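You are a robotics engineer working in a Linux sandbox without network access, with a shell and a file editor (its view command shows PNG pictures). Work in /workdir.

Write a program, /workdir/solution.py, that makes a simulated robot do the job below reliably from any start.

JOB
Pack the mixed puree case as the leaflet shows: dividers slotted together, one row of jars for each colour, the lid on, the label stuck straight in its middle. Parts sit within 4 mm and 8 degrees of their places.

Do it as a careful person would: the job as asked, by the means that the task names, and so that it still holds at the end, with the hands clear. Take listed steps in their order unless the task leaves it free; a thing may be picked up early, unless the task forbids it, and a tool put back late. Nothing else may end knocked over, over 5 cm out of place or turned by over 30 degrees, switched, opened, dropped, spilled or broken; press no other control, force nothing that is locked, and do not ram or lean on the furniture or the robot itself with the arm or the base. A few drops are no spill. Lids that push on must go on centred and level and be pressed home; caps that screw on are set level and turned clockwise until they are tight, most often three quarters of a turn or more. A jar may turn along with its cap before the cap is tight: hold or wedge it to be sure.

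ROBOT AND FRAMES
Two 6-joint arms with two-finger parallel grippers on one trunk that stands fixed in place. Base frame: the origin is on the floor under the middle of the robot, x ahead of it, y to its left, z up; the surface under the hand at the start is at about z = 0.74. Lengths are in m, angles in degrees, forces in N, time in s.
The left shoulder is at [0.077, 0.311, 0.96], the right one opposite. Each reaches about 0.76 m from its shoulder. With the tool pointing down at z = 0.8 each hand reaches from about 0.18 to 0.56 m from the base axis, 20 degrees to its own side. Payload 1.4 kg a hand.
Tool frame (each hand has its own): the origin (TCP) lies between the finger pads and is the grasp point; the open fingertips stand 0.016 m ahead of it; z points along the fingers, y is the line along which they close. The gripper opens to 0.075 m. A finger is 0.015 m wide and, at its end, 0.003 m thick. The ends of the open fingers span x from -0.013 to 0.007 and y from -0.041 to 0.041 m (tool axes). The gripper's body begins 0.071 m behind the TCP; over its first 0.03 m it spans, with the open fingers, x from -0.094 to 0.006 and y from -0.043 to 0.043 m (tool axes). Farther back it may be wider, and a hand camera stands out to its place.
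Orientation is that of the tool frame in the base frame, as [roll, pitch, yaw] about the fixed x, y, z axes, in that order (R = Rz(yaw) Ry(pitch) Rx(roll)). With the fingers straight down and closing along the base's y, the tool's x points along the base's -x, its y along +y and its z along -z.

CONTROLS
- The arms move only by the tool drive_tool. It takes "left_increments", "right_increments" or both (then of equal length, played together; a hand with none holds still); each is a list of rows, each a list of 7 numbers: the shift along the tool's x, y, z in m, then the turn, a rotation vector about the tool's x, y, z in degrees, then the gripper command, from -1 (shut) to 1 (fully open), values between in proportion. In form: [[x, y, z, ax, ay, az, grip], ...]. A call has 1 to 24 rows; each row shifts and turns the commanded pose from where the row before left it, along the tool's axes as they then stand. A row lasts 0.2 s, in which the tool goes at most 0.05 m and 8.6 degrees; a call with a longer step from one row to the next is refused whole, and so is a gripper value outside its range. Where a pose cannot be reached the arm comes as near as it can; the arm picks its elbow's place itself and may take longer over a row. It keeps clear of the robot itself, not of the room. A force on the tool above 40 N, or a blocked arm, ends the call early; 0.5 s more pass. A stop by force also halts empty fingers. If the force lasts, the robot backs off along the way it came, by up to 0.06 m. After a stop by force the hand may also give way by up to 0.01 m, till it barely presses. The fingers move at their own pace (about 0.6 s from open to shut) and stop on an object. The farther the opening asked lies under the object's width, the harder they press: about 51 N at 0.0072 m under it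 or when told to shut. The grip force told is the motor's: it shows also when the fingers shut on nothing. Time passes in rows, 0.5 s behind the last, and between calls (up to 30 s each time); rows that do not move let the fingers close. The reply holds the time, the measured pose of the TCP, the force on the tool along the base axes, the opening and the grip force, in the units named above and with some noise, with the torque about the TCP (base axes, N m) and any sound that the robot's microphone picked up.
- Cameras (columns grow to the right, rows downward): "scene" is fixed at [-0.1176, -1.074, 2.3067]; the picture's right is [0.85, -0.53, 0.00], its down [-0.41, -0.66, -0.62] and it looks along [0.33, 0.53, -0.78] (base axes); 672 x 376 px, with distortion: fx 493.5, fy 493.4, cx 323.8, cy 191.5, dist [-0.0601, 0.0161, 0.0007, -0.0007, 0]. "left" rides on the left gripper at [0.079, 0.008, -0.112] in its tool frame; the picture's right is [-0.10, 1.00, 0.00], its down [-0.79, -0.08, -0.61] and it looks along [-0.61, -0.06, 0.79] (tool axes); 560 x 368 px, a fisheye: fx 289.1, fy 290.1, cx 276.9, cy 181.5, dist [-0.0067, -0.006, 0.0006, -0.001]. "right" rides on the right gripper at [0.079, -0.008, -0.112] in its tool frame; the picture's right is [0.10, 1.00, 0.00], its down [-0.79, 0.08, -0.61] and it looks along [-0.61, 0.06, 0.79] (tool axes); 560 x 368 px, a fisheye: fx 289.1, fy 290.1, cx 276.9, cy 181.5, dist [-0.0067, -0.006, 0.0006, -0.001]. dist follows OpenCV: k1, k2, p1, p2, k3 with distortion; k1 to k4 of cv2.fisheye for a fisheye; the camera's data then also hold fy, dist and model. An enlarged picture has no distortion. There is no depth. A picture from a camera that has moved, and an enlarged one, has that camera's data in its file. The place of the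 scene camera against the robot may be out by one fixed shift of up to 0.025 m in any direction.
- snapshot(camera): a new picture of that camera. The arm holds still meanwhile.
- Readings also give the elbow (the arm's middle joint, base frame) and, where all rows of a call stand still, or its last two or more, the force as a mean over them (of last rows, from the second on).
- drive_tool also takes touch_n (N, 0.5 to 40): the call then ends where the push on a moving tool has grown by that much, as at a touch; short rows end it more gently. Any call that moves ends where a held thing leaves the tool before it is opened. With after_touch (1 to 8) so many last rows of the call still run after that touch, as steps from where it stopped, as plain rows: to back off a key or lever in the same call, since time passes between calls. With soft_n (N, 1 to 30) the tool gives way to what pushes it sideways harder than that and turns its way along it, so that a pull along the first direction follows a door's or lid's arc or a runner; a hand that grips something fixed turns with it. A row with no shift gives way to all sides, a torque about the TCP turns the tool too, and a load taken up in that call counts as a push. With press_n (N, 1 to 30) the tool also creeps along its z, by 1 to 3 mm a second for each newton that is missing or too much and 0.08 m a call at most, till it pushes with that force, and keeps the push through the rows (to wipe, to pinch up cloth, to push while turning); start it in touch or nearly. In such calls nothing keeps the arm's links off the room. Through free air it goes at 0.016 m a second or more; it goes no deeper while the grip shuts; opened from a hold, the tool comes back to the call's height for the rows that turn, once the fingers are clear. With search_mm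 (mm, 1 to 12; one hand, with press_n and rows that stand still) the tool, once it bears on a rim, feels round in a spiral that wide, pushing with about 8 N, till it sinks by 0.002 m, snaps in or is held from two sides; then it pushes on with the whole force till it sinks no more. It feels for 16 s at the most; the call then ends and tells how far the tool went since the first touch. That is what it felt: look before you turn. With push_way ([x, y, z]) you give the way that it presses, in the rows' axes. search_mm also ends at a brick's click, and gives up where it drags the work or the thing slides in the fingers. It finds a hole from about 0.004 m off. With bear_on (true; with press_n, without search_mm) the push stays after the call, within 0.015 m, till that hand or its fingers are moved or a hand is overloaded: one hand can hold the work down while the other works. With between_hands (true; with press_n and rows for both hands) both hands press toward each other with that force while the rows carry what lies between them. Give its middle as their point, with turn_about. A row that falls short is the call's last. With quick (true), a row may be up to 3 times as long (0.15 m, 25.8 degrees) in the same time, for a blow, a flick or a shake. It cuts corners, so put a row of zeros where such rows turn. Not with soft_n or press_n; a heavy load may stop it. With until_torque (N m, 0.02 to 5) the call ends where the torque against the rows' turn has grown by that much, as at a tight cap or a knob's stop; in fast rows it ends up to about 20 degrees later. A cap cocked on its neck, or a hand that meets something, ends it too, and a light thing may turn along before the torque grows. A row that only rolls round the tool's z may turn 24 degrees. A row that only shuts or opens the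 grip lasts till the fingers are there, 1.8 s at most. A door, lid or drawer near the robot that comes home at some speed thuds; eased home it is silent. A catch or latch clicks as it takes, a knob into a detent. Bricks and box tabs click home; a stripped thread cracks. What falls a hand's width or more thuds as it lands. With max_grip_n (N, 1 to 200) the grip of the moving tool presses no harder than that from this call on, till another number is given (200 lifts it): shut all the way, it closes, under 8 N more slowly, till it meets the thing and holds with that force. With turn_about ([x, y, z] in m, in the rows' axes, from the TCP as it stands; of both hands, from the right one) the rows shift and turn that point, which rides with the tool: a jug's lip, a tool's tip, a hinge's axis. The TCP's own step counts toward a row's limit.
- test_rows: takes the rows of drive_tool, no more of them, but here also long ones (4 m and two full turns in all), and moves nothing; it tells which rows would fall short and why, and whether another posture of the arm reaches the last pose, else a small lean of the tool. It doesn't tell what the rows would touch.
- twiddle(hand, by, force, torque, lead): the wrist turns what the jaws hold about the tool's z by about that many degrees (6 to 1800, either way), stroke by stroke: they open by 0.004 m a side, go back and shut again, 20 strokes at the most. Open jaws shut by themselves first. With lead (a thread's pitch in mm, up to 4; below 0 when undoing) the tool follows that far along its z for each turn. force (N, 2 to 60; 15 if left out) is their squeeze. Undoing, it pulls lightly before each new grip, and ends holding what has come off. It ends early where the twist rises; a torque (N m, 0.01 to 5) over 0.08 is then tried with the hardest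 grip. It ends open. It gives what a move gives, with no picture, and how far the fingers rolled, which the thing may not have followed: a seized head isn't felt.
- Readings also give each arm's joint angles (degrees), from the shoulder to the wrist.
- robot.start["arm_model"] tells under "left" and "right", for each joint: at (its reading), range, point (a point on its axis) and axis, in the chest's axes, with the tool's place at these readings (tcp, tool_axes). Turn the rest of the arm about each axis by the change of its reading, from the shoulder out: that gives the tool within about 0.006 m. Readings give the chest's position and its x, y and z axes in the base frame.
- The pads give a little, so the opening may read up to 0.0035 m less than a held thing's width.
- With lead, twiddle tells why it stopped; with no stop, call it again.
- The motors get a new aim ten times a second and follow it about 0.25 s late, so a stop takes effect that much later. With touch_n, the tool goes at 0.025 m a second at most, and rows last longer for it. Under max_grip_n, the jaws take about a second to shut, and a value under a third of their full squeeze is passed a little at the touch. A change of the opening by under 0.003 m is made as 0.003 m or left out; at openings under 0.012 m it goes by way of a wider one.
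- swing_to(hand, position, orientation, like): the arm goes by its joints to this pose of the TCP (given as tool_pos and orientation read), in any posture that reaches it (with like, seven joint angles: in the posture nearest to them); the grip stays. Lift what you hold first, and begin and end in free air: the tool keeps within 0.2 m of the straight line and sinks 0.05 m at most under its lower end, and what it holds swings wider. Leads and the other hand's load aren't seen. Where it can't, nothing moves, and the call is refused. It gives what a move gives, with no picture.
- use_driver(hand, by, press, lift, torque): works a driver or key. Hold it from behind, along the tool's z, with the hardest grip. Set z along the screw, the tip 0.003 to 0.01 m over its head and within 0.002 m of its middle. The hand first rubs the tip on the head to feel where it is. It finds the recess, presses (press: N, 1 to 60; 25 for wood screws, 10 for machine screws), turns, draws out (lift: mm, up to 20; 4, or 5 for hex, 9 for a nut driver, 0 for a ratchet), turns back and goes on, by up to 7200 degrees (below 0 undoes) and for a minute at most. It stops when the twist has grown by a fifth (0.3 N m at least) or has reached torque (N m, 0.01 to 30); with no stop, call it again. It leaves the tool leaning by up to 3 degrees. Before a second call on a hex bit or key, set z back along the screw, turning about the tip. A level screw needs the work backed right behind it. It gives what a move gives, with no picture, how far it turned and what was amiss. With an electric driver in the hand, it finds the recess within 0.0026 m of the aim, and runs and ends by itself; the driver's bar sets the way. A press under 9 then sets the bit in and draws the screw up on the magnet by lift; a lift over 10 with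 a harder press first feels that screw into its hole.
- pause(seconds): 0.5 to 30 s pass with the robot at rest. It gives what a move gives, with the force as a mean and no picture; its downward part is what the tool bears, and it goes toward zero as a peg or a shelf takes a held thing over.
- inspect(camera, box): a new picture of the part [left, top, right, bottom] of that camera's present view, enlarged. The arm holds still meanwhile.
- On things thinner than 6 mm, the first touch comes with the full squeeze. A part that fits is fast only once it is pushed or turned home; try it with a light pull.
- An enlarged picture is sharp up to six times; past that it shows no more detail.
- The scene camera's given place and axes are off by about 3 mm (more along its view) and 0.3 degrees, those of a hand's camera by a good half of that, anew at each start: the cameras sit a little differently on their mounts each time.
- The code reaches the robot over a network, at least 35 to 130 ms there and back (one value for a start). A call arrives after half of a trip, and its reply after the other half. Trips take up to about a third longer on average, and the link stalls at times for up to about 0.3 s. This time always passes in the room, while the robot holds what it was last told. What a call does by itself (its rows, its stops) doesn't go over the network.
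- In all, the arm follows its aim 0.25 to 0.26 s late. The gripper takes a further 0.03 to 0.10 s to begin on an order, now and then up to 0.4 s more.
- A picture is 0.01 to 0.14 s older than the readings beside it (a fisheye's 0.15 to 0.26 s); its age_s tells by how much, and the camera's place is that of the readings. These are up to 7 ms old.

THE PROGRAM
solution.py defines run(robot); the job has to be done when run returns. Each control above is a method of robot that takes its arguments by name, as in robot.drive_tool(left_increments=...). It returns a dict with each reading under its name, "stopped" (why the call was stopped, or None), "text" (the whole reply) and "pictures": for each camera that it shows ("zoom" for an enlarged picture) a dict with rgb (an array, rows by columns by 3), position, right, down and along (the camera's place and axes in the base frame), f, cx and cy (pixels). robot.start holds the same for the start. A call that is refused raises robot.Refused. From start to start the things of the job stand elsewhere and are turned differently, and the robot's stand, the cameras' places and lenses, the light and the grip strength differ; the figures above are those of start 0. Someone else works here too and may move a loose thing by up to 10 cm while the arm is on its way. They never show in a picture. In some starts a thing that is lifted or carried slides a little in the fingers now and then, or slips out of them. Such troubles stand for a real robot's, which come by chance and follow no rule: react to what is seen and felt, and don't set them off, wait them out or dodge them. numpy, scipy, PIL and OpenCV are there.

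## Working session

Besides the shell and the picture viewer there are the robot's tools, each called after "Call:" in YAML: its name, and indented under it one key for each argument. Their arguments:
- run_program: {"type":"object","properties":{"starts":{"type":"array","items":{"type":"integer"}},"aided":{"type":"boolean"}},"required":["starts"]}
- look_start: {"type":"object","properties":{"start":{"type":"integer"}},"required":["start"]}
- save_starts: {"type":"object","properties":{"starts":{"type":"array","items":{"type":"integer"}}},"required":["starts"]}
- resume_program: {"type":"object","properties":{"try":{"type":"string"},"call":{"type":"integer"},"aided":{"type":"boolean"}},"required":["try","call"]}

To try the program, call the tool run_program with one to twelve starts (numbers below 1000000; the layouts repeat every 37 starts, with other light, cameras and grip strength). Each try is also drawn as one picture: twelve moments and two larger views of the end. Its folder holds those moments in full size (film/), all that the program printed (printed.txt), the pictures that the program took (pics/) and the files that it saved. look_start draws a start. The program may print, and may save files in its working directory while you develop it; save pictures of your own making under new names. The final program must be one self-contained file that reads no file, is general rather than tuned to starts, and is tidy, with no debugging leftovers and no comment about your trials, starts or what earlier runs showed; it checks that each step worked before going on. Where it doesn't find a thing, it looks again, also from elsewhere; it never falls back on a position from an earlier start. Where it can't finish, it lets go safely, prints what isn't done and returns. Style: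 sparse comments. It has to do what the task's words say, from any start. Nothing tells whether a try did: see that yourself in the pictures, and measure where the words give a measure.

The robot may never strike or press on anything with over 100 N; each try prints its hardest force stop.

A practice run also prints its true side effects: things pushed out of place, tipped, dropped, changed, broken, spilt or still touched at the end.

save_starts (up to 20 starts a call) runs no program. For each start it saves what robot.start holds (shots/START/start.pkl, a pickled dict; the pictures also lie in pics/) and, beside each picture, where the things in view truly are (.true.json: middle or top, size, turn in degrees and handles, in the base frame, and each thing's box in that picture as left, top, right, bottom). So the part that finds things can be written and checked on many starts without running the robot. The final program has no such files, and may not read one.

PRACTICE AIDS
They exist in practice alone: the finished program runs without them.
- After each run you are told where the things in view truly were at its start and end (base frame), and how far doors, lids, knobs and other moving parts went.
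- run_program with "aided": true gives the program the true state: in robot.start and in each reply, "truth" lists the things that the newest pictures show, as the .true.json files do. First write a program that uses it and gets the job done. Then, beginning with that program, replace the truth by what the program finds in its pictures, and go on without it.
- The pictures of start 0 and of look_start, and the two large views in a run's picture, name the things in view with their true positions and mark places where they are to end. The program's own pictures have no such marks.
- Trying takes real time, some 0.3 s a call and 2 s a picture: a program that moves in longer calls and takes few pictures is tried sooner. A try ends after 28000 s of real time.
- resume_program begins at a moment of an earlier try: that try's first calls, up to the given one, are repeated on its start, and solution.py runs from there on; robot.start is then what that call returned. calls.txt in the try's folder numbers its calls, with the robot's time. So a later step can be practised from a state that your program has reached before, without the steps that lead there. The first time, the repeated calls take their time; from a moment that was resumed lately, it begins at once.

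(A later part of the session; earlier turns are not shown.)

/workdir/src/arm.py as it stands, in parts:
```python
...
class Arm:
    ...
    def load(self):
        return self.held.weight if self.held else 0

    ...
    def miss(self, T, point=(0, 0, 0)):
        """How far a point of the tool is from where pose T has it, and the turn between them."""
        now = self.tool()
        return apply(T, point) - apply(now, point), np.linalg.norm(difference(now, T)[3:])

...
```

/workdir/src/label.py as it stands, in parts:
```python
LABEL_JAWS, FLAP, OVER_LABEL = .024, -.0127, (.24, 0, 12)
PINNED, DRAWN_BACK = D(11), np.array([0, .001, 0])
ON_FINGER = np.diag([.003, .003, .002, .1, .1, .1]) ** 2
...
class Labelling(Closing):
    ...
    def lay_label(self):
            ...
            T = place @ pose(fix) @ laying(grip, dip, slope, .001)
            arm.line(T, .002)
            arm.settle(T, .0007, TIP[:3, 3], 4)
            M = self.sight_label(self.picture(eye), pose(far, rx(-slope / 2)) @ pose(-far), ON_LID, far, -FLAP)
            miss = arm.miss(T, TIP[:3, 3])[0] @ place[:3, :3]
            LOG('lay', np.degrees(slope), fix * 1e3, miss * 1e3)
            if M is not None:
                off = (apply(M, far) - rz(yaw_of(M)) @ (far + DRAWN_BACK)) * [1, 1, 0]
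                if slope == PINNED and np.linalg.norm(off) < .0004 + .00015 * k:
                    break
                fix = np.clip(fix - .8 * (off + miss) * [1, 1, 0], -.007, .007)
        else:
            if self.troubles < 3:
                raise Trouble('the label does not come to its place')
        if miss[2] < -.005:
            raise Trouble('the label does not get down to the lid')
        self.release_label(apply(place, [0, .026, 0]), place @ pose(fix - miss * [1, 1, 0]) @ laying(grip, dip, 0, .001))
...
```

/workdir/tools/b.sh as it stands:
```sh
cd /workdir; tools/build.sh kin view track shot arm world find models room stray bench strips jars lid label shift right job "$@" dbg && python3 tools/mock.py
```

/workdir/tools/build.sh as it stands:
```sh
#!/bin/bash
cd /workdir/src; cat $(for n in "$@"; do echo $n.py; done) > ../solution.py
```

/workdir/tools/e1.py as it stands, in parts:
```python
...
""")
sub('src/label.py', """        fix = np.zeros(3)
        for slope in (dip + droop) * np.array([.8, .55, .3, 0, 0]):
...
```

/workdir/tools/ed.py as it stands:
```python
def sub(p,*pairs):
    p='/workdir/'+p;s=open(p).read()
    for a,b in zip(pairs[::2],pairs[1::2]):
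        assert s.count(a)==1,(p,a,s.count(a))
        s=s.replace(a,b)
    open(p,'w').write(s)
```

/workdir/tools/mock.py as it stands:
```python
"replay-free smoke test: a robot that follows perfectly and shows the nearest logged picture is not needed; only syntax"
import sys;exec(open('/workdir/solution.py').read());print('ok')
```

```bash
cd /workdir/tools; cat > /tmp/e.py <<'EOF'
from ed import sub
sub('src/label.py', "np.array([0, .001, 0])", "np.array([0, .0025, 0])",
"if slope == PINNED and np.linalg.norm(off) < .0004 + .00015 * k:", "if slope == PINNED and np.linalg.norm(off) < .0004 + .00015 * k and abs(miss[2]) < .0005 * k:")
EOF
PYTHONPATH=. python /tmp/e.py; cd ..; grep -h " lay " runs/061_start74/log.txt | tail -12; cat src/job.py; cat src/arm.py
```

```text
#7/959 lay 28.64 [0. 0. 0.] [2.  1.1 5.1]
#8/965 lay 19.69 [0. 0. 0.] [0.7 0.6 3.6]
#9/971 lay 11 [ 1.  -2.2  0. ] [0.1 1.  2.2]
#10/977 lay 11 [ 1.  -2.4  0. ] [-1.4 -0.7 -5.3]
#11/983 lay 11 [ 1.2 -0.9  0. ] [-1.5 -0.6 -1.4]
#12/986 lay 11 [ 0.9 -1.4  0. ] [-0.2 -0.5 -0. ]
#13/992 lay 11 [ 0.5 -1.9  0. ] [-0.9 -0.  -4.6]


class Job(Righting):
    def get_clear(self):
        for arm in sorted(self.arms.values(), key=lambda arm: arm.tool()[2, 3], reverse=self.troubles % 3 < 2):
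            self.withdraw(arm)
            self.park(arm)

    def look_again(self):
        free = [arm for arm in (self.right, self.left) if not arm.held]
        close, wide = [], []
        for arm in free:
            arm.fingers(.075)
            self.cal.loosen('case', .004, .03)
            close += self.circle(arm, self.case, [(0, 33, .26), (20, 25, .24)])
            if len(free) == 2:
                wide += self.tour(arm, WIDE + MORE[:2] if self.troubles < 3 else WIDE + MORE)
            self.park(arm)
        if wide:
            self.count_cells(close)
            self.count_jars(close + wide)
            self.find_strays(close + wide)

    def take_stock(self):
        """Look at whatever is unknown or may have changed, and make room for the work."""
        if self.troubles:
            if isinstance(self.right.held, Strip):
                self.measure_held(self.picture(self.right))
            self.get_clear()
        if self.lid_on:
            return
        if self.surveyed:
            self.look_again()
        else:
            self.survey()
        busy = self.left.held or self.right.held
        if not (self.strays or busy and self.troubles in (3, 5)):
            self.arrange()
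        if not (self.strays or busy):
            self.unblock()

    def undone(self):
        parts = [thing.name for thing in self.strips + self.jars if thing not in self.packed]
        return parts + ['lid'] * (not self.closed) + ['label'] * (not self.stuck)

    def next_step(self):
        if any(isinstance(arm.held, Jar) for arm in self.arms.values()):
            return self.unload_jar
        if self.strays and not self.right.held:
            return self.right_jar
        if any(strip not in self.packed for strip in self.strips):
            return self.pack_strip
        if any(jar not in self.packed for jar in self.jars):
            return self.pack_jar
        return self.stick_label if self.closed else self.close_case

    def attempt(self, step):
        """Run a step; gives what went wrong, if anything."""
        try:
            step()
        except (RuntimeError, ValueError, LookupError, TypeError, cv2.error, self.robot.Refused) as why:
            LOG('note', 'trouble', str(why) if isinstance(why, Trouble) else traceback.format_exc())
            return str(why) or 'an unforeseen fault'
        return None

    def work(self):
        """Take the steps in their order; after trouble, take stock and go on. Gives the reason for giving up."""
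        why, fewest = not self.surveyed, 99
        for _ in range(90):
            LOG('state', self)
            why = why and self.attempt(self.take_stock) or self.attempt(self.next_step())
            if self.stuck:
                return None
            if why:
                self.troubles += 1
            elif len(self.undone()) < fewest:
                self.troubles, self.tried, fewest = 0, [], len(self.undone())
            if self.troubles > 6:
                return why
        return 'the work does not get on'

    def finish(self):
        """Set down what is held, and take both hands away."""
        for self.troubles in range(3):
            self.attempt(self.get_clear)
            for arm in self.arms.values():
                if arm.held:
                    self.attempt(lambda: self.put_back(arm))
            if not (self.attempt(self.get_clear) or self.left.held or self.right.held):
                return


def run(robot):
    job = Job(robot)
    LOG('job', job)
    why = job.work()
    job.finish()
    if why:
        print(f'Not done: {", ".join(job.undone())}. Gave up because {why}.')


class Trouble(RuntimeError):
    pass


class Caught(Trouble):
    pass


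def reading(reply, hand):
    return pose(reply[hand + '_tool_pos'], Rot.from_euler('xyz', reply[hand + '_orientation'], degrees=True).as_matrix())


def shortfall(reply):
    """Why a call did not get to its end; the joints' usual lag doesn't count."""
    lags = re.findall(r'short by ([\d.]+) m and ([\d.]+) degrees', reply['text'])
    if 'would meet' in reply['text'] or any(float(way) > .015 or float(turn) > 8 for way, turn in lags):
        return 'a pose is out of reach'
    return reply['stopped']


def difference(A, B):
    """The nudge that takes pose A to pose B."""
    M = inv(A) @ B
    return np.r_[M[:3, 3], rotvec(M[:3, :3])]


def between(A, B, s):
    return nudge(A, s * difference(A, B))


def shifted(T, d):
    return pose(T[:3, 3] + d, T[:3, :3])


def mount_errors(hand, err):
    base = pose([.06, .3 * SIDE[hand], .96])
    return nudge(base, err[:6]) @ inv(base), nudge(pose(), err[12:])


def true_tool(hand, q, err):
    """The tool's pose with the errors of stand, joints and hand mount."""
    stand, flange = mount_errors(hand, err)
    return stand @ fk(hand, q + err[6:12]) @ flange


def torques(hand, q, load, own=1):
    """What the weights of a load and of the arm itself ask of each joint."""
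    origins, axes, T = chain(hand, q)
    masses = ((origins[2], 1.1 * own, 2), (origins[3], .72 * own, 3), (origins[4], .62 * own, 4),
              (apply(T, [-.03, 0, -.09]), .7 * own, 6), (T[:3, 3], load, 6))
    return sum(9.81 * mass * np.cross(axes, P - origins)[:, 2] * (np.arange(6) < n) for P, mass, n in masses)


class Arm:
    PLAY = np.radians([.15, .08, .02, .03, .11, .09])
    GIVE = np.radians([0, .06, .02, .35, .3, 0])
    DEAD = np.radians([.03, .05, .05, .08, .08, .15])
    STIFF = np.array([80., 80, 80, 35, 35, 35])

    def __init__(self, robot, hand):
        self.robot, self.hand = robot, hand
        self.friction = np.radians([.35, 1.1, .65, .62, .62, .6])
        self.bias = np.radians([0, 0, -.4, .2, 0, 0])
        self.correct(np.zeros(18))
        self.cmd = reading(robot.start, hand)
        self.mount = inv(self.cmd) @ View(robot.start['pictures'][hand]).told
        self.q = ik(hand, self.cmd)[0]
        self.play = np.zeros(6)
        self.way = np.zeros(6)
        self.opening = robot.start[hand + '_opening']
        self.grip, self.synced = 1., False
        self.held = self.in_hand = self.came = self.first = self.partner = None

    def correct(self, err):
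        self.err, self.undo = err, [inv(T) for T in mount_errors(self.hand, err)]

    def load(self):
        return self.held.weight if self.held else 0

    def flex(self, q):
        return -self.GIVE * torques(self.hand, q, self.load())

    def link(self):
        return self.q + self.play + self.flex(self.q)

    def tool(self):
        return true_tool(self.hand, self.link(), self.err)

    def solve(self, T):
        """Link angles that truly put the tool at T, and the room left to the limits."""
        return ik(self.hand, self.undo[0] @ T @ self.undo[1], self.err[6:12])

    def sag(self, q):
        return torques(self.hand, q, self.load(), 0) / self.STIFF

    def take(self, reply):
        q = ik(self.hand, reading(reply, self.hand))[0]
        self.q, self.play = q, np.clip(self.play - (q - self.q), -self.PLAY, self.PLAY)
        self.opening = reply[self.hand + '_opening']

    def send(self, poses, still=1, **options):
        rows, at = [], self.cmd
        for T in poses:
            d = difference(at, T)
            n = int(max(np.linalg.norm(d[:3]) / .049, np.linalg.norm(d[3:]) / .148)) + 1
            for k in range(n):
                step = difference(between(at, T, k / n), between(at, T, (k + 1) / n))
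                rows.append([*map(float, step[:3]), *map(float, np.degrees(step[3:])), self.grip])
            at = T
        rows += [[0.] * 6 + [self.grip]] * still
        for k in range(0, len(rows), 24):
            reply = self.robot.drive_tool(**{self.hand + '_increments': rows[k:k + 24]}, **options)
            why = shortfall(reply)
            self.synced &= 'out of reach' not in reply['text']
            LOG('text', [line for line in reply['text'].splitlines() if re.search('reach|sound|hear|stopped|thud|click', line)])
            loose = self.held and 'left the tool' in str(why)
            if loose:
                reply = self.robot.drive_tool(**{self.hand + '_increments': [[0.] * 6 + [self.grip]] * 8})
                why = f'the {self.held.name} came loose'
                LOG('note', 'loose', self.held.name, reply[self.hand + '_opening'])
            if self.held and (reply[self.hand + '_opening'] < .5 * self.held.width or loose and not self.held.width):
                LOG('note', 'lost', self.held.name, why)
                why, self.held = f'the {self.held.name} slipped out', None
            if why:
                self.take(reply)
                self.cmd, self.synced = reading(reply, self.hand), False
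                self.way[:] = 0
                LOG('stopped', self.hand, why)
                raise Trouble(why)
        self.cmd = at
        self.partner.take(reply)
        return reply

    def sync(self):
        """Make the commanded pose known again; needs free air."""
        T = fk(self.hand, self.q)
        angles = Rot.from_matrix(T[:3, :3]).as_euler('xyz', degrees=True)
        try:
            reply = self.robot.swing_to(hand=self.hand, position=T[:3, 3].tolist(), orientation=angles.tolist())
        except self.robot.Refused:
            return
        self.take(reply)
        self.cmd, self.synced = T, True
        self.way[:] = 0

    def relax(self):
        """Stop pushing against whatever holds the hand back."""
        self.take(self.send([fk(self.hand, self.q + self.bias + self.sag(self.q))]))
        self.way[:] = 0

    def follow(self, path, still=1):
        """Run through link angles, leading each joint by its friction and play."""
        q, play, way = self.q.copy(), self.play.copy(), self.way.copy()
        lead = ik(self.hand, self.cmd)[0] - q - self.sag(q)
        poses, turned = [], np.array([q, play])
        for link in path:
            link = link - self.flex(link)
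            e = link - q - play
            go = abs(e) > self.DEAD
            sign = np.sign(e)
            care = np.where((sign != way) & (len(path) == 1), .75, 1)
            lead = np.where(go, self.bias + sign * self.friction * care, lead)
            if not poses and len(path) > 1 and (go & (sign != way)).any():
                poses.append(fk(self.hand, q + lead + self.sag(q)))
            turned = np.where(go & (sign != way), [q, play], turned)
            play = np.where(go, -sign * self.PLAY, play)
            q = np.where(go, link - play, q)
            way = np.where(go, sign, way)
            poses.append(fk(self.hand, np.clip(q + lead + self.sag(q), LO + .005, HI - .005)))
        far = abs(q - self.q).max() > .08
        reply = self.send(poses, still)
        self.q, self.play = turned
        self.take(reply)
        self.way = way
        short = (q - self.q) * go * (care == 1)
        if abs(short).max() > .1:
            self.synced = False
        short = np.clip(short, -.012, .012) * .6 if far else np.clip(short, -.006, .006) * .3
        self.bias += short
        self.friction = np.clip(self.friction + .2 * short * way, .003, .028)

    def miss(self, T, point=(0, 0, 0)):
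        """How far a point of the tool is from where pose T has it, and the turn between them."""
        now = self.tool()
        return apply(T, point) - apply(now, point), np.linalg.norm(difference(now, T)[3:])

    def settle(self, T, tol=.001, point=(0, 0, 0), tries=6):
        for _ in range(tries):
            d, turn = self.miss(T, point)
            if np.linalg.norm(d * [1, 1, .5]) < tol and turn < 10 * tol:
                return True
            self.follow(self.links([T]))
        return False

    def sink(self, goal, start, end, point, step=.003):
        """Go down along goal(height) in small, corrected steps; gives the height where the hand stays."""
        height, idle, waits = start, 0, 0
        d = self.miss(goal(height), point)[0]
        while idle < 3 and height - d[2] > end + .001:
            last = height - d[2]
            waits = waits + 1 if np.hypot(*d[:2]) > .0015 and waits < 2 and d[2] > -.003 else 0
            height = max(min(height - step * (not waits), last), last - .006, end - .002)
            self.follow(self.links([goal(height)]))
            d = self.miss(goal(height), point)[0]
            idle = idle + 1 if height - d[2] > last - .001 and d[2] < -.002 else 0
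            LOG('sink', '%.1f' % ((height - d[2]) * 1e3), d * 1e3)
        return height - d[2]

    def through(self, stops, pace=.02, still=1):
        """Go along straight lines, by about the pace in each row."""
        poses = []
        for A, B in zip([self.tool()] + stops, stops):
            d = difference(A, B)
            n = int(max(np.linalg.norm(d[:3]) / pace, np.linalg.norm(d[3:]) / min(.1, 6 * pace))) + 1
            poses += [between(A, B, (k + 1) / n) for k in range(n)]
        self.follow(self.links(poses), still)

    def line(self, T, pace=.02, still=1):
        self.through([T], pace, still)

    def links(self, poses):
        solved = [self.solve(T) for T in poses]
        if min(room for _, room in solved) < -.1:
            raise Trouble('a pose is out of reach')
        return [q for q, _ in solved]

    def fingers(self, width, force=None, rows=2):
        self.grip = float(np.clip(2 * width / .075 - 1, -1, 1))
        self.take(self.send([], rows, **({'max_grip_n': force} if force else {})))
        return self.opening
```

```bash
cd /workdir; tools/b.sh x3; cat tools/t_pin.py | head -50; cat tools/lab.sh; ls runs | tail -20
```

```text
ok
from dev import *
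import re,glob,sys
g=load('kin');globals().update(g)
for f in sorted(sum([glob.glob('/workdir/runs/%s*/log.txt'%p) for p in sys.argv[1:]],[])):
    L=open(f).read().splitlines()
    i=[k for k,l in enumerate(L) if 'note pin (' in l]
    if not i: continue
    i=i[-1]
    num=lambda s:[float(x) for x in re.findall(r'-?\d+\.?\d*',s)]
    before=num([l for l in L[:i] if ' sight ' in l][-1].split('(')[-1]);after=num([l for l in L[i:] if ' laid ' in l][0].split('laid')[1])
    lay=num([l for l in L[:i] if ' lay ' in l][-1].split('lay')[1]);hov=num([l for l in L[:i] if ' hover ' in l][-1].split('hover')[1]);n=sum(' lay ' in l for l in L)
    plan=[num(l.split(')')[-1]) for l in L if 'label plan' in l]
    print(f.split('/')[-2],'n',n,'droop %.0f fix %.1f %.1f miss %.1f %.1f %.1f tilt %.1f'%(hov[0],lay[1],lay[2],*lay[4:7],before[3]),'shift %.1f %.1f'%((after[0]-before[0]-.038*np.radians(after[5]))*1e3,(after[1]+.038-before[1])*1e3),'final %.1f %.1f'%(after[0]*1e3,after[1]*1e3),plan[-1:] and plan[-1][:2])
#!/bin/bash
grep -vE " (cap|spot|sink|state|peel|press|check|hover|outlook) " /workdir/runs/$1/log.txt | sed -E 's/sight n[0-9]+\/[0-9]+ odd[0-9.]+ d\[[^]]*\] \[[^]]*\]/sight/; s/odd[0-9.]+ d\[[^]]*\] \[[^]]*\]//' | cut -c1-120 | tail -${2:-8}
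057_start50
057_start52
058_start38
058_start41
058_start47
058_start49
058_start51
058_start52
059_start49
059_start53
059_start54
059_start55
059_start56
059_start74
059_start75
059_start76
059_start77
059_start78
060_start49
061_start74
```

Call:
run_program:
  starts: [77,79,80,81,82,83,84,85]
  aided: true

```text
start 77: the program ran to its end; ended at 1732 s after 1125 calls; force stops 0; side effects: none; picture: runs/062_start77/film.png
truly, at the start (base frame, m): puree case middle [0.563, -0.067, 0.777], turned -2.0 degrees; long divider strip middle [0.34, -0.339, 0.772], turned -96.0 degrees; long divider strip middle [0.369, -0.343, 0.772], turned -96.0 degrees; short divider strip middle [0.399, -0.346, 0.773], turned -96.0 degrees; short divider strip middle [0.429, -0.35, 0.773], turned -96.0 degrees; short divider strip middle [0.459, -0.353, 0.773], turned -96.0 degrees; puree jar middle [0.552, 0.255, 0.774], turned -74.0 degrees; puree jar middle [0.528, 0.348, 0.774], turned 146.0 degrees; puree jar middle [0.365, -0.15, 0.774], turned 87.0 degrees; puree jar middle [0.44, 0.12, 0.774], turned -116.0 degrees; puree jar middle [0.477, 0.255, 0.774], turned -97.0 degrees; puree jar middle [0.628, 0.085, 0.774], turned 175.0 degrees; puree jar middle [0.528, 0.099, 0.774], turned 21.0 degrees; puree jar middle [0.417, 0.501, 0.774], turned 139.0 degrees; puree jar middle [0.626, 0.173, 0.774], turned -121.0 degrees; puree jar middle [0.353, 0.219, 0.774], turned -79.0 degrees
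truly, at the end (base frame, m): puree case middle [0.528, -0.066, 0.777], turned -19.0 degrees; case lid middle [0.53, -0.065, 0.804], turned -19.0 degrees; case label middle [0.529, -0.065, 0.818], turned 162.0 degrees; strip holder middle [0.43, -0.356, 0.752], turned -90.0 degrees; nozzle cap middle [0.382, 0.665, 0.749], turned -95.0 degrees; nozzle cap middle [0.452, 0.625, 0.749], turned -55.0 degrees; nozzle cap middle [0.452, 0.71, 0.749], turned -75.0 degrees; nozzle cap middle [0.382, 0.75, 0.749], turned -115.0 degrees; lid rest middle [0.621, -0.398, 0.767], turned -93.0 degrees

start 79: the program ran to its end; ended at 1606 s after 1053 calls; force stops 0; side effects: none; picture: runs/062_start79/film.png
truly, at the start (base frame, m): puree case middle [0.499, -0.073, 0.777], turned -89.0 degrees; long divider strip middle [0.346, -0.315, 0.772], turned -89.0 degrees; long divider strip middle [0.376, -0.315, 0.772], turned -89.0 degrees; short divider strip middle [0.406, -0.314, 0.773], turned -89.0 degrees; short divider strip middle [0.436, -0.314, 0.773], turned -89.0 degrees; short divider strip middle [0.466, -0.313, 0.773], turned -89.0 degrees; puree jar middle [0.65, 0.142, 0.774], turned -42.0 degrees; puree jar middle [0.367, 0.246, 0.774], turned -92.0 degrees; puree jar middle [0.354, -0.092, 0.774], turned 27.0 degrees; puree jar middle [0.359, 0.156, 0.774], turned -15.0 degrees; puree jar middle [0.465, 0.5, 0.774], turned 74.0 degrees; puree jar middle [0.449, 0.117, 0.774], turned 19.0 degrees; puree jar middle [0.678, -0.012, 0.774], turned -152.0 degrees; puree jar middle [0.378, 0.346, 0.774], turned 104.0 degrees; puree jar middle [0.481, 0.389, 0.774], turned -68.0 degrees; puree jar middle [0.559, 0.339, 0.774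], turned -90.0 degrees
truly, at the end (base frame, m): puree case middle [0.549, -0.057, 0.777], turned -98.0 degrees; case lid middle [0.55, -0.058, 0.804], turned -98.0 degrees; case label middle [0.551, -0.057, 0.818], turned -96.0 degrees; strip holder middle [0.407, -0.314, 0.752], turned -89.0 degrees; nozzle cap middle [0.382, 0.665, 0.749], turned -95.0 degrees; nozzle cap middle [0.452, 0.625, 0.749], turned -55.0 degrees; lid rest middle [0.59, -0.41, 0.767], turned -91.0 degrees; nozzle cap middle [0.452, 0.71, 0.749], turned -75.0 degrees; nozzle cap middle [0.382, 0.75, 0.749], turned -115.0 degrees

start 80: the program ran to its end; ended at 1529 s after 1014 calls; force stops 0; side effects: none; picture: runs/062_start80/film.png
truly, at the start (base frame, m): puree case middle [0.447, -0.078, 0.777], turned -84.0 degrees; long divider strip middle [0.324, -0.343, 0.772], turned -88.0 degrees; long divider strip middle [0.354, -0.342, 0.772], turned -88.0 degrees; short divider strip middle [0.384, -0.341, 0.773], turned -88.0 degrees; short divider strip middle [0.414, -0.34, 0.773], turned -88.0 degrees; short divider strip middle [0.444, -0.338, 0.773], turned -88.0 degrees; puree jar middle [0.414, 0.485, 0.774], turned -48.0 degrees; puree jar middle [0.506, 0.186, 0.774], turned -1.0 degrees; puree jar middle [0.374, 0.313, 0.774], turned 0.0 degrees; puree jar middle [0.61, -0.022, 0.774], turned 65.0 degrees; puree jar middle [0.294, 0.239, 0.774], turned -90.0 degrees; puree jar middle [0.414, 0.206, 0.774], turned 94.0 degrees; puree jar middle [0.625, 0.441, 0.774], turned -172.0 degrees; puree jar middle [0.292, -0.103, 0.774], turned -48.0 degrees; puree jar middle [0.549, 0.388, 0.774], turned -100.0 degrees; puree jar middle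 [0.312, 0.503, 0.774], turned -26.0 degrees
truly, at the end (base frame, m): puree case middle [0.438, -0.049, 0.777], turned -62.0 degrees; case lid middle [0.439, -0.049, 0.804], turned -62.0 degrees; case label middle [0.439, -0.051, 0.818], turned -63.0 degrees; strip holder middle [0.387, -0.341, 0.752], turned -87.0 degrees; nozzle cap middle [0.402, 0.71, 0.749], turned -75.0 degrees; lid rest middle [0.596, -0.389, 0.767], turned -85.0 degrees

start 81: the program ran to its end; ended at 1693 s after 1078 calls; force stops 0; side effects: none; picture: runs/062_start81/film.png
truly, at the start (base frame, m): puree case middle [0.356, -0.059, 0.777], turned -176.0 degrees; long divider strip middle [0.263, -0.35, 0.772], turned -79.0 degrees; long divider strip middle [0.293, -0.345, 0.772], turned -79.0 degrees; short divider strip middle [0.322, -0.339, 0.773], turned -79.0 degrees; short divider strip middle [0.352, -0.333, 0.773], turned -79.0 degrees; short divider strip middle [0.381, -0.328, 0.773], turned -79.0 degrees; puree jar middle [0.476, 0.328, 0.774], turned 78.0 degrees; puree jar middle [0.359, 0.448, 0.774], turned -79.0 degrees; puree jar middle [0.307, 0.211, 0.774], turned -81.0 degrees; puree jar middle [0.568, -0.131, 0.774], turned -127.0 degrees; puree jar middle [0.263, 0.385, 0.774], turned 118.0 degrees; puree jar middle [0.317, 0.13, 0.774], turned -134.0 degrees; puree jar middle [0.465, 0.235, 0.774], turned 43.0 degrees; puree jar middle [0.539, 0.063, 0.774], turned 12.0 degrees; puree jar middle [0.456, 0.452, 0.774], turned -152.0 degrees; puree jar middle [0.385, 0.351, 0.774], turned -159.0 degrees
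truly, at the end (base frame, m): puree case middle [0.357, -0.03, 0.777], turned 160.0 degrees; case lid middle [0.358, -0.032, 0.804], turned -20.0 degrees; case label middle [0.359, -0.032, 0.818], turned 161.0 degrees; strip holder middle [0.326, -0.338, 0.752], turned -80.0 degrees; nozzle cap middle [0.352, 0.675, 0.749], turned -55.0 degrees; lid rest middle [0.542, -0.33, 0.767], turned -93.0 degrees; nozzle cap middle [0.282, 0.715, 0.749], turned -95.0 degrees; nozzle cap middle [0.352, 0.76, 0.749], turned -75.0 degrees; label feeder middle [0.614, 0.329, 0.777], turned -98.0 degrees; nozzle cap middle [0.282, 0.8, 0.749], turned -115.0 degrees

start 82: the program ran to its end; ended at 1509 s after 1011 calls; force stops 0; side effects: none; picture: runs/062_start82/film.png
truly, at the start (base frame, m): puree case middle [0.393, -0.03, 0.777], turned 162.0 degrees; long divider strip middle [0.296, -0.292, 0.772], turned -97.0 degrees; long divider strip middle [0.325, -0.296, 0.772], turned -97.0 degrees; short divider strip middle [0.355, -0.299, 0.773], turned -97.0 degrees; short divider strip middle [0.385, -0.303, 0.773], turned -97.0 degrees; short divider strip middle [0.415, -0.307, 0.773], turned -97.0 degrees; puree jar middle [0.606, 0.069, 0.774], turned -175.0 degrees; puree jar middle [0.389, 0.416, 0.774], turned 36.0 degrees; puree jar middle [0.308, 0.316, 0.774], turned 92.0 degrees; puree jar middle [0.528, 0.214, 0.774], turned -130.0 degrees; puree jar middle [0.289, 0.406, 0.774], turned 36.0 degrees; puree jar middle [0.465, 0.543, 0.774], turned -11.0 degrees; puree jar middle [0.622, 0.21, 0.774], turned 10.0 degrees; puree jar middle [0.383, 0.152, 0.774], turned 33.0 degrees; puree jar middle [0.536, 0.441, 0.774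], turned 39.0 degrees; puree jar middle [0.355, 0.507, 0.774], turned -159.0 degrees
truly, at the end (base frame, m): puree case middle [0.445, -0.074, 0.777], turned 163.0 degrees; case lid middle [0.446, -0.074, 0.804], turned -17.0 degrees; case label middle [0.445, -0.074, 0.818], turned 164.0 degrees; strip holder middle [0.358, -0.3, 0.752], turned -97.0 degrees; nozzle cap middle [0.402, 0.675, 0.749], turned -55.0 degrees; nozzle cap middle [0.332, 0.715, 0.749], turned -95.0 degrees; lid rest middle [0.568, -0.342, 0.767], turned -97.0 degrees; nozzle cap middle [0.402, 0.76, 0.749], turned -75.0 degrees; nozzle cap middle [0.332, 0.8, 0.749], turned -115.0 degrees

start 83: the program ran to its end; ended at 1515 s after 1013 calls; force stops 0; side effects: none; picture: runs/062_start83/film.png
truly, at the start (base frame, m): puree case middle [0.45, -0.073, 0.777], turned 179.0 degrees; long divider strip middle [0.303, -0.356, 0.772], turned -80.0 degrees; long divider strip middle [0.333, -0.351, 0.772], turned -80.0 degrees; short divider strip middle [0.362, -0.346, 0.773], turned -80.0 degrees; short divider strip middle [0.392, -0.341, 0.773], turned -80.0 degrees; short divider strip middle [0.421, -0.336, 0.773], turned -80.0 degrees; puree jar middle [0.501, 0.506, 0.774], turned 138.0 degrees; puree jar middle [0.351, 0.226, 0.774], turned -131.0 degrees; puree jar middle [0.307, 0.425, 0.774], turned 132.0 degrees; puree jar middle [0.646, 0.151, 0.774], turned -72.0 degrees; puree jar middle [0.302, 0.337, 0.774], turned 170.0 degrees; puree jar middle [0.626, 0.039, 0.774], turned 112.0 degrees; puree jar middle [0.464, 0.163, 0.774], turned 114.0 degrees; puree jar middle [0.308, 0.096, 0.774], turned -180.0 degrees; puree jar middle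 [0.528, 0.415, 0.774], turned -174.0 degrees; puree jar middle [0.46, 0.078, 0.774], turned -76.0 degrees
truly, at the end (base frame, m): puree case middle [0.452, -0.071, 0.777], turned 179.0 degrees; case lid middle [0.453, -0.07, 0.804], turned -1.0 degrees; case label middle [0.452, -0.069, 0.818], turned 179.0 degrees; strip holder middle [0.364, -0.345, 0.752], turned -81.0 degrees; nozzle cap middle [0.402, 0.675, 0.749], turned -55.0 degrees; nozzle cap middle [0.332, 0.715, 0.749], turned -95.0 degrees; lid rest middle [0.557, -0.309, 0.767], turned -92.0 degrees; nozzle cap middle [0.402, 0.76, 0.749], turned -75.0 degrees; nozzle cap middle [0.332, 0.8, 0.749], turned -115.0 degrees

start 84: the program ran to its end; ended at 1486 s after 1001 calls; force stops 0; side effects: none; picture: runs/062_start84/film.png
truly, at the start (base frame, m): puree case middle [0.467, -0.206, 0.777], turned -86.0 degrees; long divider strip middle [0.312, -0.507, 0.772], turned -88.0 degrees; long divider strip middle [0.342, -0.505, 0.772], turned -88.0 degrees; short divider strip middle [0.372, -0.504, 0.773], turned -88.0 degrees; short divider strip middle [0.402, -0.503, 0.773], turned -88.0 degrees; short divider strip middle [0.432, -0.502, 0.773], turned -88.0 degrees; puree jar middle [0.521, 0.223, 0.774], turned 87.0 degrees; puree jar middle [0.472, 0.025, 0.774], turned 53.0 degrees; puree jar middle [0.404, 0.147, 0.774], turned 16.0 degrees; puree jar middle [0.652, -0.031, 0.774], turned 97.0 degrees; puree jar middle [0.286, 0.358, 0.774], turned 160.0 degrees; puree jar middle [0.636, -0.178, 0.774], turned -7.0 degrees; puree jar middle [0.519, 0.304, 0.774], turned 12.0 degrees; puree jar middle [0.313, -0.216, 0.774], turned 9.0 degrees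; puree jar middle [0.437, 0.403, 0.774], turned -128.0 degrees; puree jar middle [0.354, 0.232, 0.774], turned -43.0 degrees
truly, at the end (base frame, m): puree case middle [0.484, -0.205, 0.777], turned -78.0 degrees; case lid middle [0.485, -0.205, 0.804], turned -78.0 degrees; case label middle [0.485, -0.206, 0.818], turned -79.0 degrees; strip holder middle [0.373, -0.504, 0.752], turned -87.0 degrees; nozzle cap middle [0.332, 0.565, 0.749], turned -95.0 degrees; nozzle cap middle [0.402, 0.525, 0.749], turned -55.0 degrees; nozzle cap middle [0.402, 0.61, 0.749], turned -75.0 degrees; nozzle cap middle [0.332, 0.65, 0.749], turned -115.0 degrees; lid rest middle [0.584, -0.491, 0.767], turned -94.0 degrees

start 85: the program ran to its end; ended at 1829 s after 1225 calls; force stops 0; side effects: none; picture: runs/062_start85/film.png
truly, at the start (base frame, m): puree case middle [0.537, -0.153, 0.777], turned -96.0 degrees; long divider strip middle [0.33, -0.409, 0.772], turned -94.0 degrees; long divider strip middle [0.36, -0.41, 0.772], turned -94.0 degrees; short divider strip middle [0.39, -0.412, 0.773], turned -94.0 degrees; short divider strip middle [0.42, -0.414, 0.773], turned -94.0 degrees; short divider strip middle [0.45, -0.416, 0.773], turned -94.0 degrees; puree jar middle [0.44, 0.421, 0.774], turned -98.0 degrees; puree jar middle [0.432, 0.172, 0.774], turned -35.0 degrees; puree jar middle [0.305, 0.1, 0.774], turned 175.0 degrees; puree jar middle [0.513, 0.069, 0.774], turned 133.0 degrees; puree jar middle [0.344, 0.349, 0.774], turned 124.0 degrees; puree jar middle [0.604, 0.104, 0.774], turned -146.0 degrees; puree jar middle [0.402, 0.043, 0.774], turned 29.0 degrees; puree jar middle [0.351, -0.109, 0.774],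 turned 8.0 degrees; puree jar middle [0.496, 0.284, 0.774], turned -45.0 degrees; puree jar middle [0.312, 0.186, 0.774], turned -96.0 degrees
truly, at the end (base frame, m): puree case middle [0.557, -0.091, 0.777], turned -97.0 degrees; case lid middle [0.558, -0.089, 0.804], turned -97.0 degrees; case label middle [0.56, -0.09, 0.818], turned -96.0 degrees; strip holder middle [0.404, -0.414, 0.752], turned -88.0 degrees; nozzle cap middle [0.402, 0.575, 0.749], turned -55.0 degrees; nozzle cap middle [0.332, 0.615, 0.749], turned -95.0 degrees; nozzle cap middle [0.402, 0.66, 0.749], turned -75.0 degrees; nozzle cap middle [0.332, 0.7, 0.749], turned -115.0 degrees; lid rest middle [0.586, -0.446, 0.767], turned -84.0 degrees
```

```bash
cd /workdir/tools; python t_pin.py 062; head -40 t_truth.py; cat ../src/dbg.py; for s in 77 79 80 81 82 83 84 85; do echo == $s; cat ../runs/062_start$s/printed.txt | head -3; grep -E " (note|stopped) " ../runs/062_start$s/log.txt | grep -E "trouble|stopped|lost|loose" | cut -c1-150 | head -8; done
```

```text
062_start77 n 3 droop 5 fix 1.1 0.6 miss -0.1 -0.2 0.0 tilt -6.8 shift 0.6 -2.1 final 0.7 0.1 [1.0, 16.0]
062_start79 n 4 droop 7 fix 0.6 1.0 miss 0.0 -0.3 0.8 tilt -6.8 shift -1.0 -1.2 final -0.6 1.6 [-1.0, -16.0]
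062_start80 n 4 droop 6 fix -0.9 0.2 miss -0.8 0.1 -1.3 tilt -5.9 shift 2.3 -3.6 final 2.1 -1.8 [-1.0, -8.0]
062_start81 n 4 droop 5 fix 0.1 0.5 miss 0.2 0.0 -0.5 tilt -5.8 shift -2.2 -2.6 final -1.5 -0.1 [-1.0, -0.0]
062_start82 n 5 droop 3 fix 0.5 1.4 miss 0.4 -0.1 -0.4 tilt -6.1 shift -0.2 -2.8 final -0.0 0.6 [1.0, 8.0]
062_start83 n 4 droop 6 fix 0.3 0.3 miss 0.3 0.2 -0.1 tilt -6.3 shift -0.3 -3.1 final 0.2 -0.9 [-1.0, -0.0]
062_start84 n 3 droop 7 fix 1.3 0.6 miss 0.6 0.4 0.8 tilt -6.2 shift 1.1 -2.9 final 1.0 -0.4 [-1.0, -24.0]
062_start85 n 3 droop 7 fix 0.7 2.0 miss -0.4 0.5 -0.0 tilt -7.1 shift 0.4 -1.2 final 0.5 1.4 [-1.0, -16.0]
"""t_truth.py RUN word k.. : truth of things with that word at pictures"""
import pickle,sys,numpy as np
L=pickle.load(open('/workdir/runs/'+sys.argv[1]+'/log.pkl','rb'))['log']
ks=[int(k) for k in sys.argv[3:]] or range(1,len(L)+1)
last=None
for k in ks:
    e=L[k-1]
    out=[{a:b for a,b in t.items() if a not in('box','handles','size','boxes')} for t in (e['truth'] or []) if sys.argv[2] in t['name']]
    if out and (out!=last or len(sys.argv)>3): print(k,e['hand'],out); last=out


import pickle, traceback, warnings
warnings.simplefilter("ignore")
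np.set_printoptions(precision=1, suppress=True, linewidth=200)
SHOTS = []
CALLS = [0]
class Counted:
    def __init__(s, robot): s._r = robot; s.start = robot.start; s.Refused = robot.Refused
    def __getattr__(s, k):
        f = getattr(s._r, k)
        def g(**kw):
            r = f(**kw); CALLS[0] += 1
            return r
        return g
def LOG(*a):
    out = []
    if a[0] == 'text' and not a[1]: return
    if a[0] == 'job': globals()['JOB'] = a[1]; return
    if a[0] == 'state': save_state(a[1], 'state_%d.pkl' % CALLS[0]); a = ('state', len(a[1].undone()))
    for x in a:
        if isinstance(x, dict): out.append('n%d/%d odd%.1f d%s %s' % (x['count'], x['seen'].sum(), x['odd'], x['shift'][:3] * 1e3, np.degrees(x['shift'][3:])))
        elif isinstance(x, np.ndarray) and x.shape == (4, 4): out.append('(%.4f %.4f %.4f|%s)' % (*x[:3, 3], Rot.from_matrix(x[:3, :3]).as_euler('xyz', degrees=True)))
        elif isinstance(x, tuple): out.append('(' + ' '.join('%.3g' % v for v in x) + ')')
        elif isinstance(x, (float, np.floating)): out.append('%.4g' % x)
        else: out.append(str(x))
    if a[0] == 'check' and a[3] is None or a[0] == 'way': return
    with open('log.txt', 'a') as f: f.write('#%d/%d ' % (len(SHOTS), CALLS[0]) + ' '.join(out) + '\n')
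def _picture(self, arm):
    reply = self.robot.snapshot(camera=arm.hand)
    q0 = arm.q.copy()
    s = Shot(reply['pictures'][arm.hand], arm)
    SHOTS.append(dict(q0=q0, q=arm.q.copy(), tag='', truth=reply.get('truth'), tool=arm.tool(), in_hand=arm.in_hand, hand=arm.hand, pic=s.pic, opening=arm.opening, link=s.link, mount=arm.mount, err=arm.err.copy(),
                      held={h: (a.held.name, a.tool() @ a.in_hand) for h, a in self.arms.items() if a.held},
                      things={t.name: self.where(t) for t in self.standing + list(self.packed) + list(self.strays)}))
    return s
Bench.picture = _picture
MOVES = []
_follow = Arm.follow
def _f(self, path, *a, **k):
    q0, way = self.q.copy(), self.way.copy()
    _follow(self, path, *a, **k)
    MOVES.append(dict(hand=self.hand, k=len(SHOTS), n=len(path), q0=q0, way0=way, way=self.way.copy(), q=self.q.copy(), want=path[-1] - self.play, cmd=ik(self.hand, self.cmd)[0], w=self.held.weight if self.held else 0, bias=self.bias.copy(), fr=self.friction.copy()))
Arm.follow = _f
_init = Shot.__init__
def _shot(self, pic, arm):
    _init(self, pic, arm); self.pic = pic
Shot.__init__ = _shot
def save_state(job, path):
    n = lambda t: t and t.name
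    arms = {h: {k: (n(v) if k == 'held' else v) for k, v in vars(a).items() if k not in ('robot', 'first', 'partner')} for h, a in job.arms.items()}
    pickle.dump(dict(arms=arms, cal=(job.cal.slots, job.cal.x, job.cal.P), standing=[n(t) for t in job.standing], rack=[n(t) for t in job.rack.strips],
                     packed={n(t): T for t, T in job.packed.items()}, strays={n(t): T for t, T in job.strays.items()}, rest={k: v for k, v in vars(job).items() if isinstance(v, (np.ndarray, float, int))}), open(path, 'wb'))
def load_state(robot, path):
    S = pickle.load(open(path, 'rb'))
    def init(a, robot, hand): a.robot = robot; a.first = None; vars(a).update(S['arms'][hand]); a.correct(a.err)
    Arm.__init__ = init
    job = Job(robot); job.jars = [Jar(c, i) for c in Jar.HUES for i in range(4)]
    by = {t.name: t for t in job.jars + job.strips + [job.case, job.rack, job.lid, job.label]}; by[None] = None
    job.cal.slots, job.cal.x, job.cal.P = S['cal']; vars(job).update(S['rest'])
    if job.lid_on: job.lid.z = job.lid.level = .818
    job.standing = [by[n] for n in S['standing']]; job.rack.strips = [by[n] for n in S['rack']]; job.packed = {by[n]: T for n, T in S['packed'].items()}
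    job.strays = {by[n]: T for n, T in S.get('strays', {}).items()}
    for a in job.arms.values(): a.held = by[a.held]
    return job
_run = run
def run(robot):
    try: _run(Counted(robot))
    except Exception: LOG(traceback.format_exc()); print(traceback.format_exc().splitlines()[-1][:150])
    if 'JOB' in globals(): save_state(JOB, 'state.pkl')
    pickle.dump(dict(log=SHOTS, moves=MOVES, truth=robot.start.get('truth')), open('log.pkl', 'wb'))
== 77
#103/583 note loose green jar 2 0
#103/583 note lost green jar 2 the green jar 2 came loose
#103/583 stopped left the green jar 2 slipped out
#103/583 note trouble the green jar 2 slipped out
== 79
#101/586 note loose green jar 2 0
#101/586 note lost green jar 2 the green jar 2 came loose
#101/586 stopped left the green jar 2 slipped out
#101/586 note trouble the green jar 2 slipped out
== 80
== 81
#89/506 note loose green jar 1 0
#89/506 note lost green jar 1 the green jar 1 came loose
#89/506 stopped left the green jar 1 slipped out
#89/506 note trouble the green jar 1 slipped out
#123/673 note trouble the orange jar 2 is not where it was
#164/899 note loose lid 0.0329
#164/899 stopped right the lid came loose
== 82
#123/828 note loose lid 0.0308
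#123/828 stopped right the lid came loose
== 83
#129/829 note loose lid 0.0326
#129/829 stopped right the lid came loose
== 84
== 85
#60/405 note trouble the short strip 3 is caught on its way
```

```bash
cd /workdir/tools; cat > t_inside.py <<'EOF'
import pickle,sys,glob,numpy as np
for d in sorted(sum([glob.glob('/workdir/runs/%s*/log.pkl'%p) for p in sys.argv[1:]],[])):
    L=pickle.load(open(d,'rb'))['log']
    best=None
    for k,e in enumerate(L):
        t=e['truth'] or []
        case=[x for x in t if x['name']=='puree case']
        if not case: continue
        c=np.array(case[0]['middle']); a=np.radians(case[0].get('turn',case[0].get('turned',0)))
        R=np.array([[np.cos(a),np.sin(a)],[-np.sin(a),np.cos(a)]])
        ins=[(x['name'],R@(np.array(x['middle'])-c)[:2],x['middle'][2],(x.get('turn',0)-np.degrees(a)+45)%90-45) for x in t if ('jar' in x['name'] or 'divider' in x['name']) and np.all(abs(R@(np.array(x['middle'])-c)[:2])<.12)]
        if best is None or len(ins)>=len(best[1]): best=(k,ins)
    k,ins=best
    J=[i for i in ins if 'jar' in i[0]]; S=[i for i in ins if 'divider' in i[0]]
    print(d.split('/')[-2],k,len(J),len(S),'jar z',sorted({i[2] for i in J}),'strips',[(tuple(np.round(i[1]*1e3).astype(int).tolist()),i[2],round(i[3])) for i in S])
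    print('    ',sorted(tuple(np.round(i[1]*1e3).astype(int).tolist()) for i in J))
EOF
python - <<'EOF'
import pickle
L=pickle.load(open('/workdir/runs/062_start80/log.pkl','rb'))['log']
print(L[100]['truth'][:2])
EOF
timeout 300 python t_inside.py 062
```

```text
[{'name': 'puree case', 'centre': [0.438, -0.049, 0.777], 'size': [0.241, 0.176, 0.075], 'yaw': -62.0, 'tilt': 0, 'foot_top_z': [0.74, 0.815]}, {'name': 'long divider strip', 'centre': [0.463, -0.037, 0.77], 'size': [0.23, 0.003, 0.048], 'yaw': 118.0, 'tilt': 0, 'foot_top_z': [0.745, 0.794]}]Traceback (most recent call last):
  File "/workdir/tools/t_inside.py", line 9, in <module>
    c=np.array(case[0]['middle']); a=np.radians(case[0].get('turn',case[0].get('turned',0)))
               ~~~~~~~^^^^^^^^^^
KeyError: 'middle'
```

```bash
cd /workdir/tools; sed -i "s/'middle'/'centre'/g; s/case\[0\].get('turn',case\[0\].get('turned',0))/case[0]['yaw']/; s/x.get('turn',0)/x['yaw']/" t_inside.py; timeout 300 python t_inside.py 062
```

```text
062_start77 162 10 5 jar z [0.778] strips [((2, -29), 0.77, 0), ((1, 29), 0.77, 0), ((-56, 0), 0.769, -1), ((1, 0), 0.769, 0), ((58, 0), 0.769, 1)]
     [(-86, 1), (-84, -57), (-30, -58), (-28, 0), (-27, 57), (30, -1), (32, -58), (86, 1), (86, 57), (87, -58)]
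062_start79 171 10 5 jar z [0.778] strips [((-1, 28), 0.77, 0), ((-1, -29), 0.77, 0), ((57, -1), 0.769, 1), ((0, 0), 0.769, 0), ((-59, 0), 0.769, 0)]
     [(-86, -58), (-85, 0), (-28, -1), (-28, 55), (27, -1), (28, 57), (30, -57), (86, 57), (87, -56), (87, -1)]
062_start80 147 10 5 jar z [0.778] strips [((1, 29), 0.77, 0), ((0, -27), 0.77, 0), ((57, 1), 0.769, -1), ((1, 0), 0.769, -1), ((-56, 1), 0.769, -1)]
     [(-86, -1), (-85, -57), (-28, -57), (-27, 0), (29, -57), (29, 58), (30, 0), (86, -56), (86, 58), (87, 2)]
062_start81 182 10 5 jar z [0.778] strips [((-2, 29), 0.77, 0), ((-2, -29), 0.77, 0), ((55, 0), 0.769, -1), ((-2, 0), 0.769, 0), ((-59, 1), 0.769, 0)]
     [(-87, -56), (-87, 57), (-86, 2), (-31, 57), (-29, -57), (26, -57), (26, 2), (27, 59), (86, -58), (86, 56)]
062_start82 142 10 5 jar z [0.778] strips [((-2, -29), 0.77, 0), ((-1, 28), 0.77, -1), ((-59, 0), 0.769, 0), ((-1, 0), 0.769, 0), ((56, -1), 0.769, 0)]
     [(-87, -58), (-87, 58), (-32, 1), (-30, 58), (-29, -58), (27, -2), (28, 57), (84, -56), (84, -1), (84, 56)]
062_start83 147 10 5 jar z [0.778] strips [((-2, -28), 0.77, 0), ((-2, 29), 0.77, 0), ((-58, 0), 0.769, 1), ((-1, 1), 0.769, 0), ((55, 0), 0.769, 0)]
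     [(-87, 2), (-87, 58), (-84, -54), (-31, 58), (-30, 1), (26, 58), (27, -1), (82, 55), (84, -56), (86, 1)]
062_start84 144 10 5 jar z [0.778] strips [((0, 28), 0.77, 0), ((1, -29), 0.77, 0), ((58, -1), 0.769, -1), ((0, 0), 0.769, 1), ((-56, 0), 0.769, 0)]
     [(-87, -57), (-87, 0), (-85, 57), (-28, -58), (-27, 0), (29, -56), (30, -2), (84, -56), (86, -2), (87, 57)]
062_start85 166 10 5 jar z [0.778] strips [((1, 28), 0.77, 0), ((-1, -29), 0.77, 0), ((56, 0), 0.769, -1), ((0, -1), 0.769, -1), ((-57, -1), 0.769, -1)]
     [(-87, -58), (-87, 0), (-29, -56), (-28, 1), (27, -2), (28, -58), (29, 57), (84, -56), (85, 1), (85, 57)]
```

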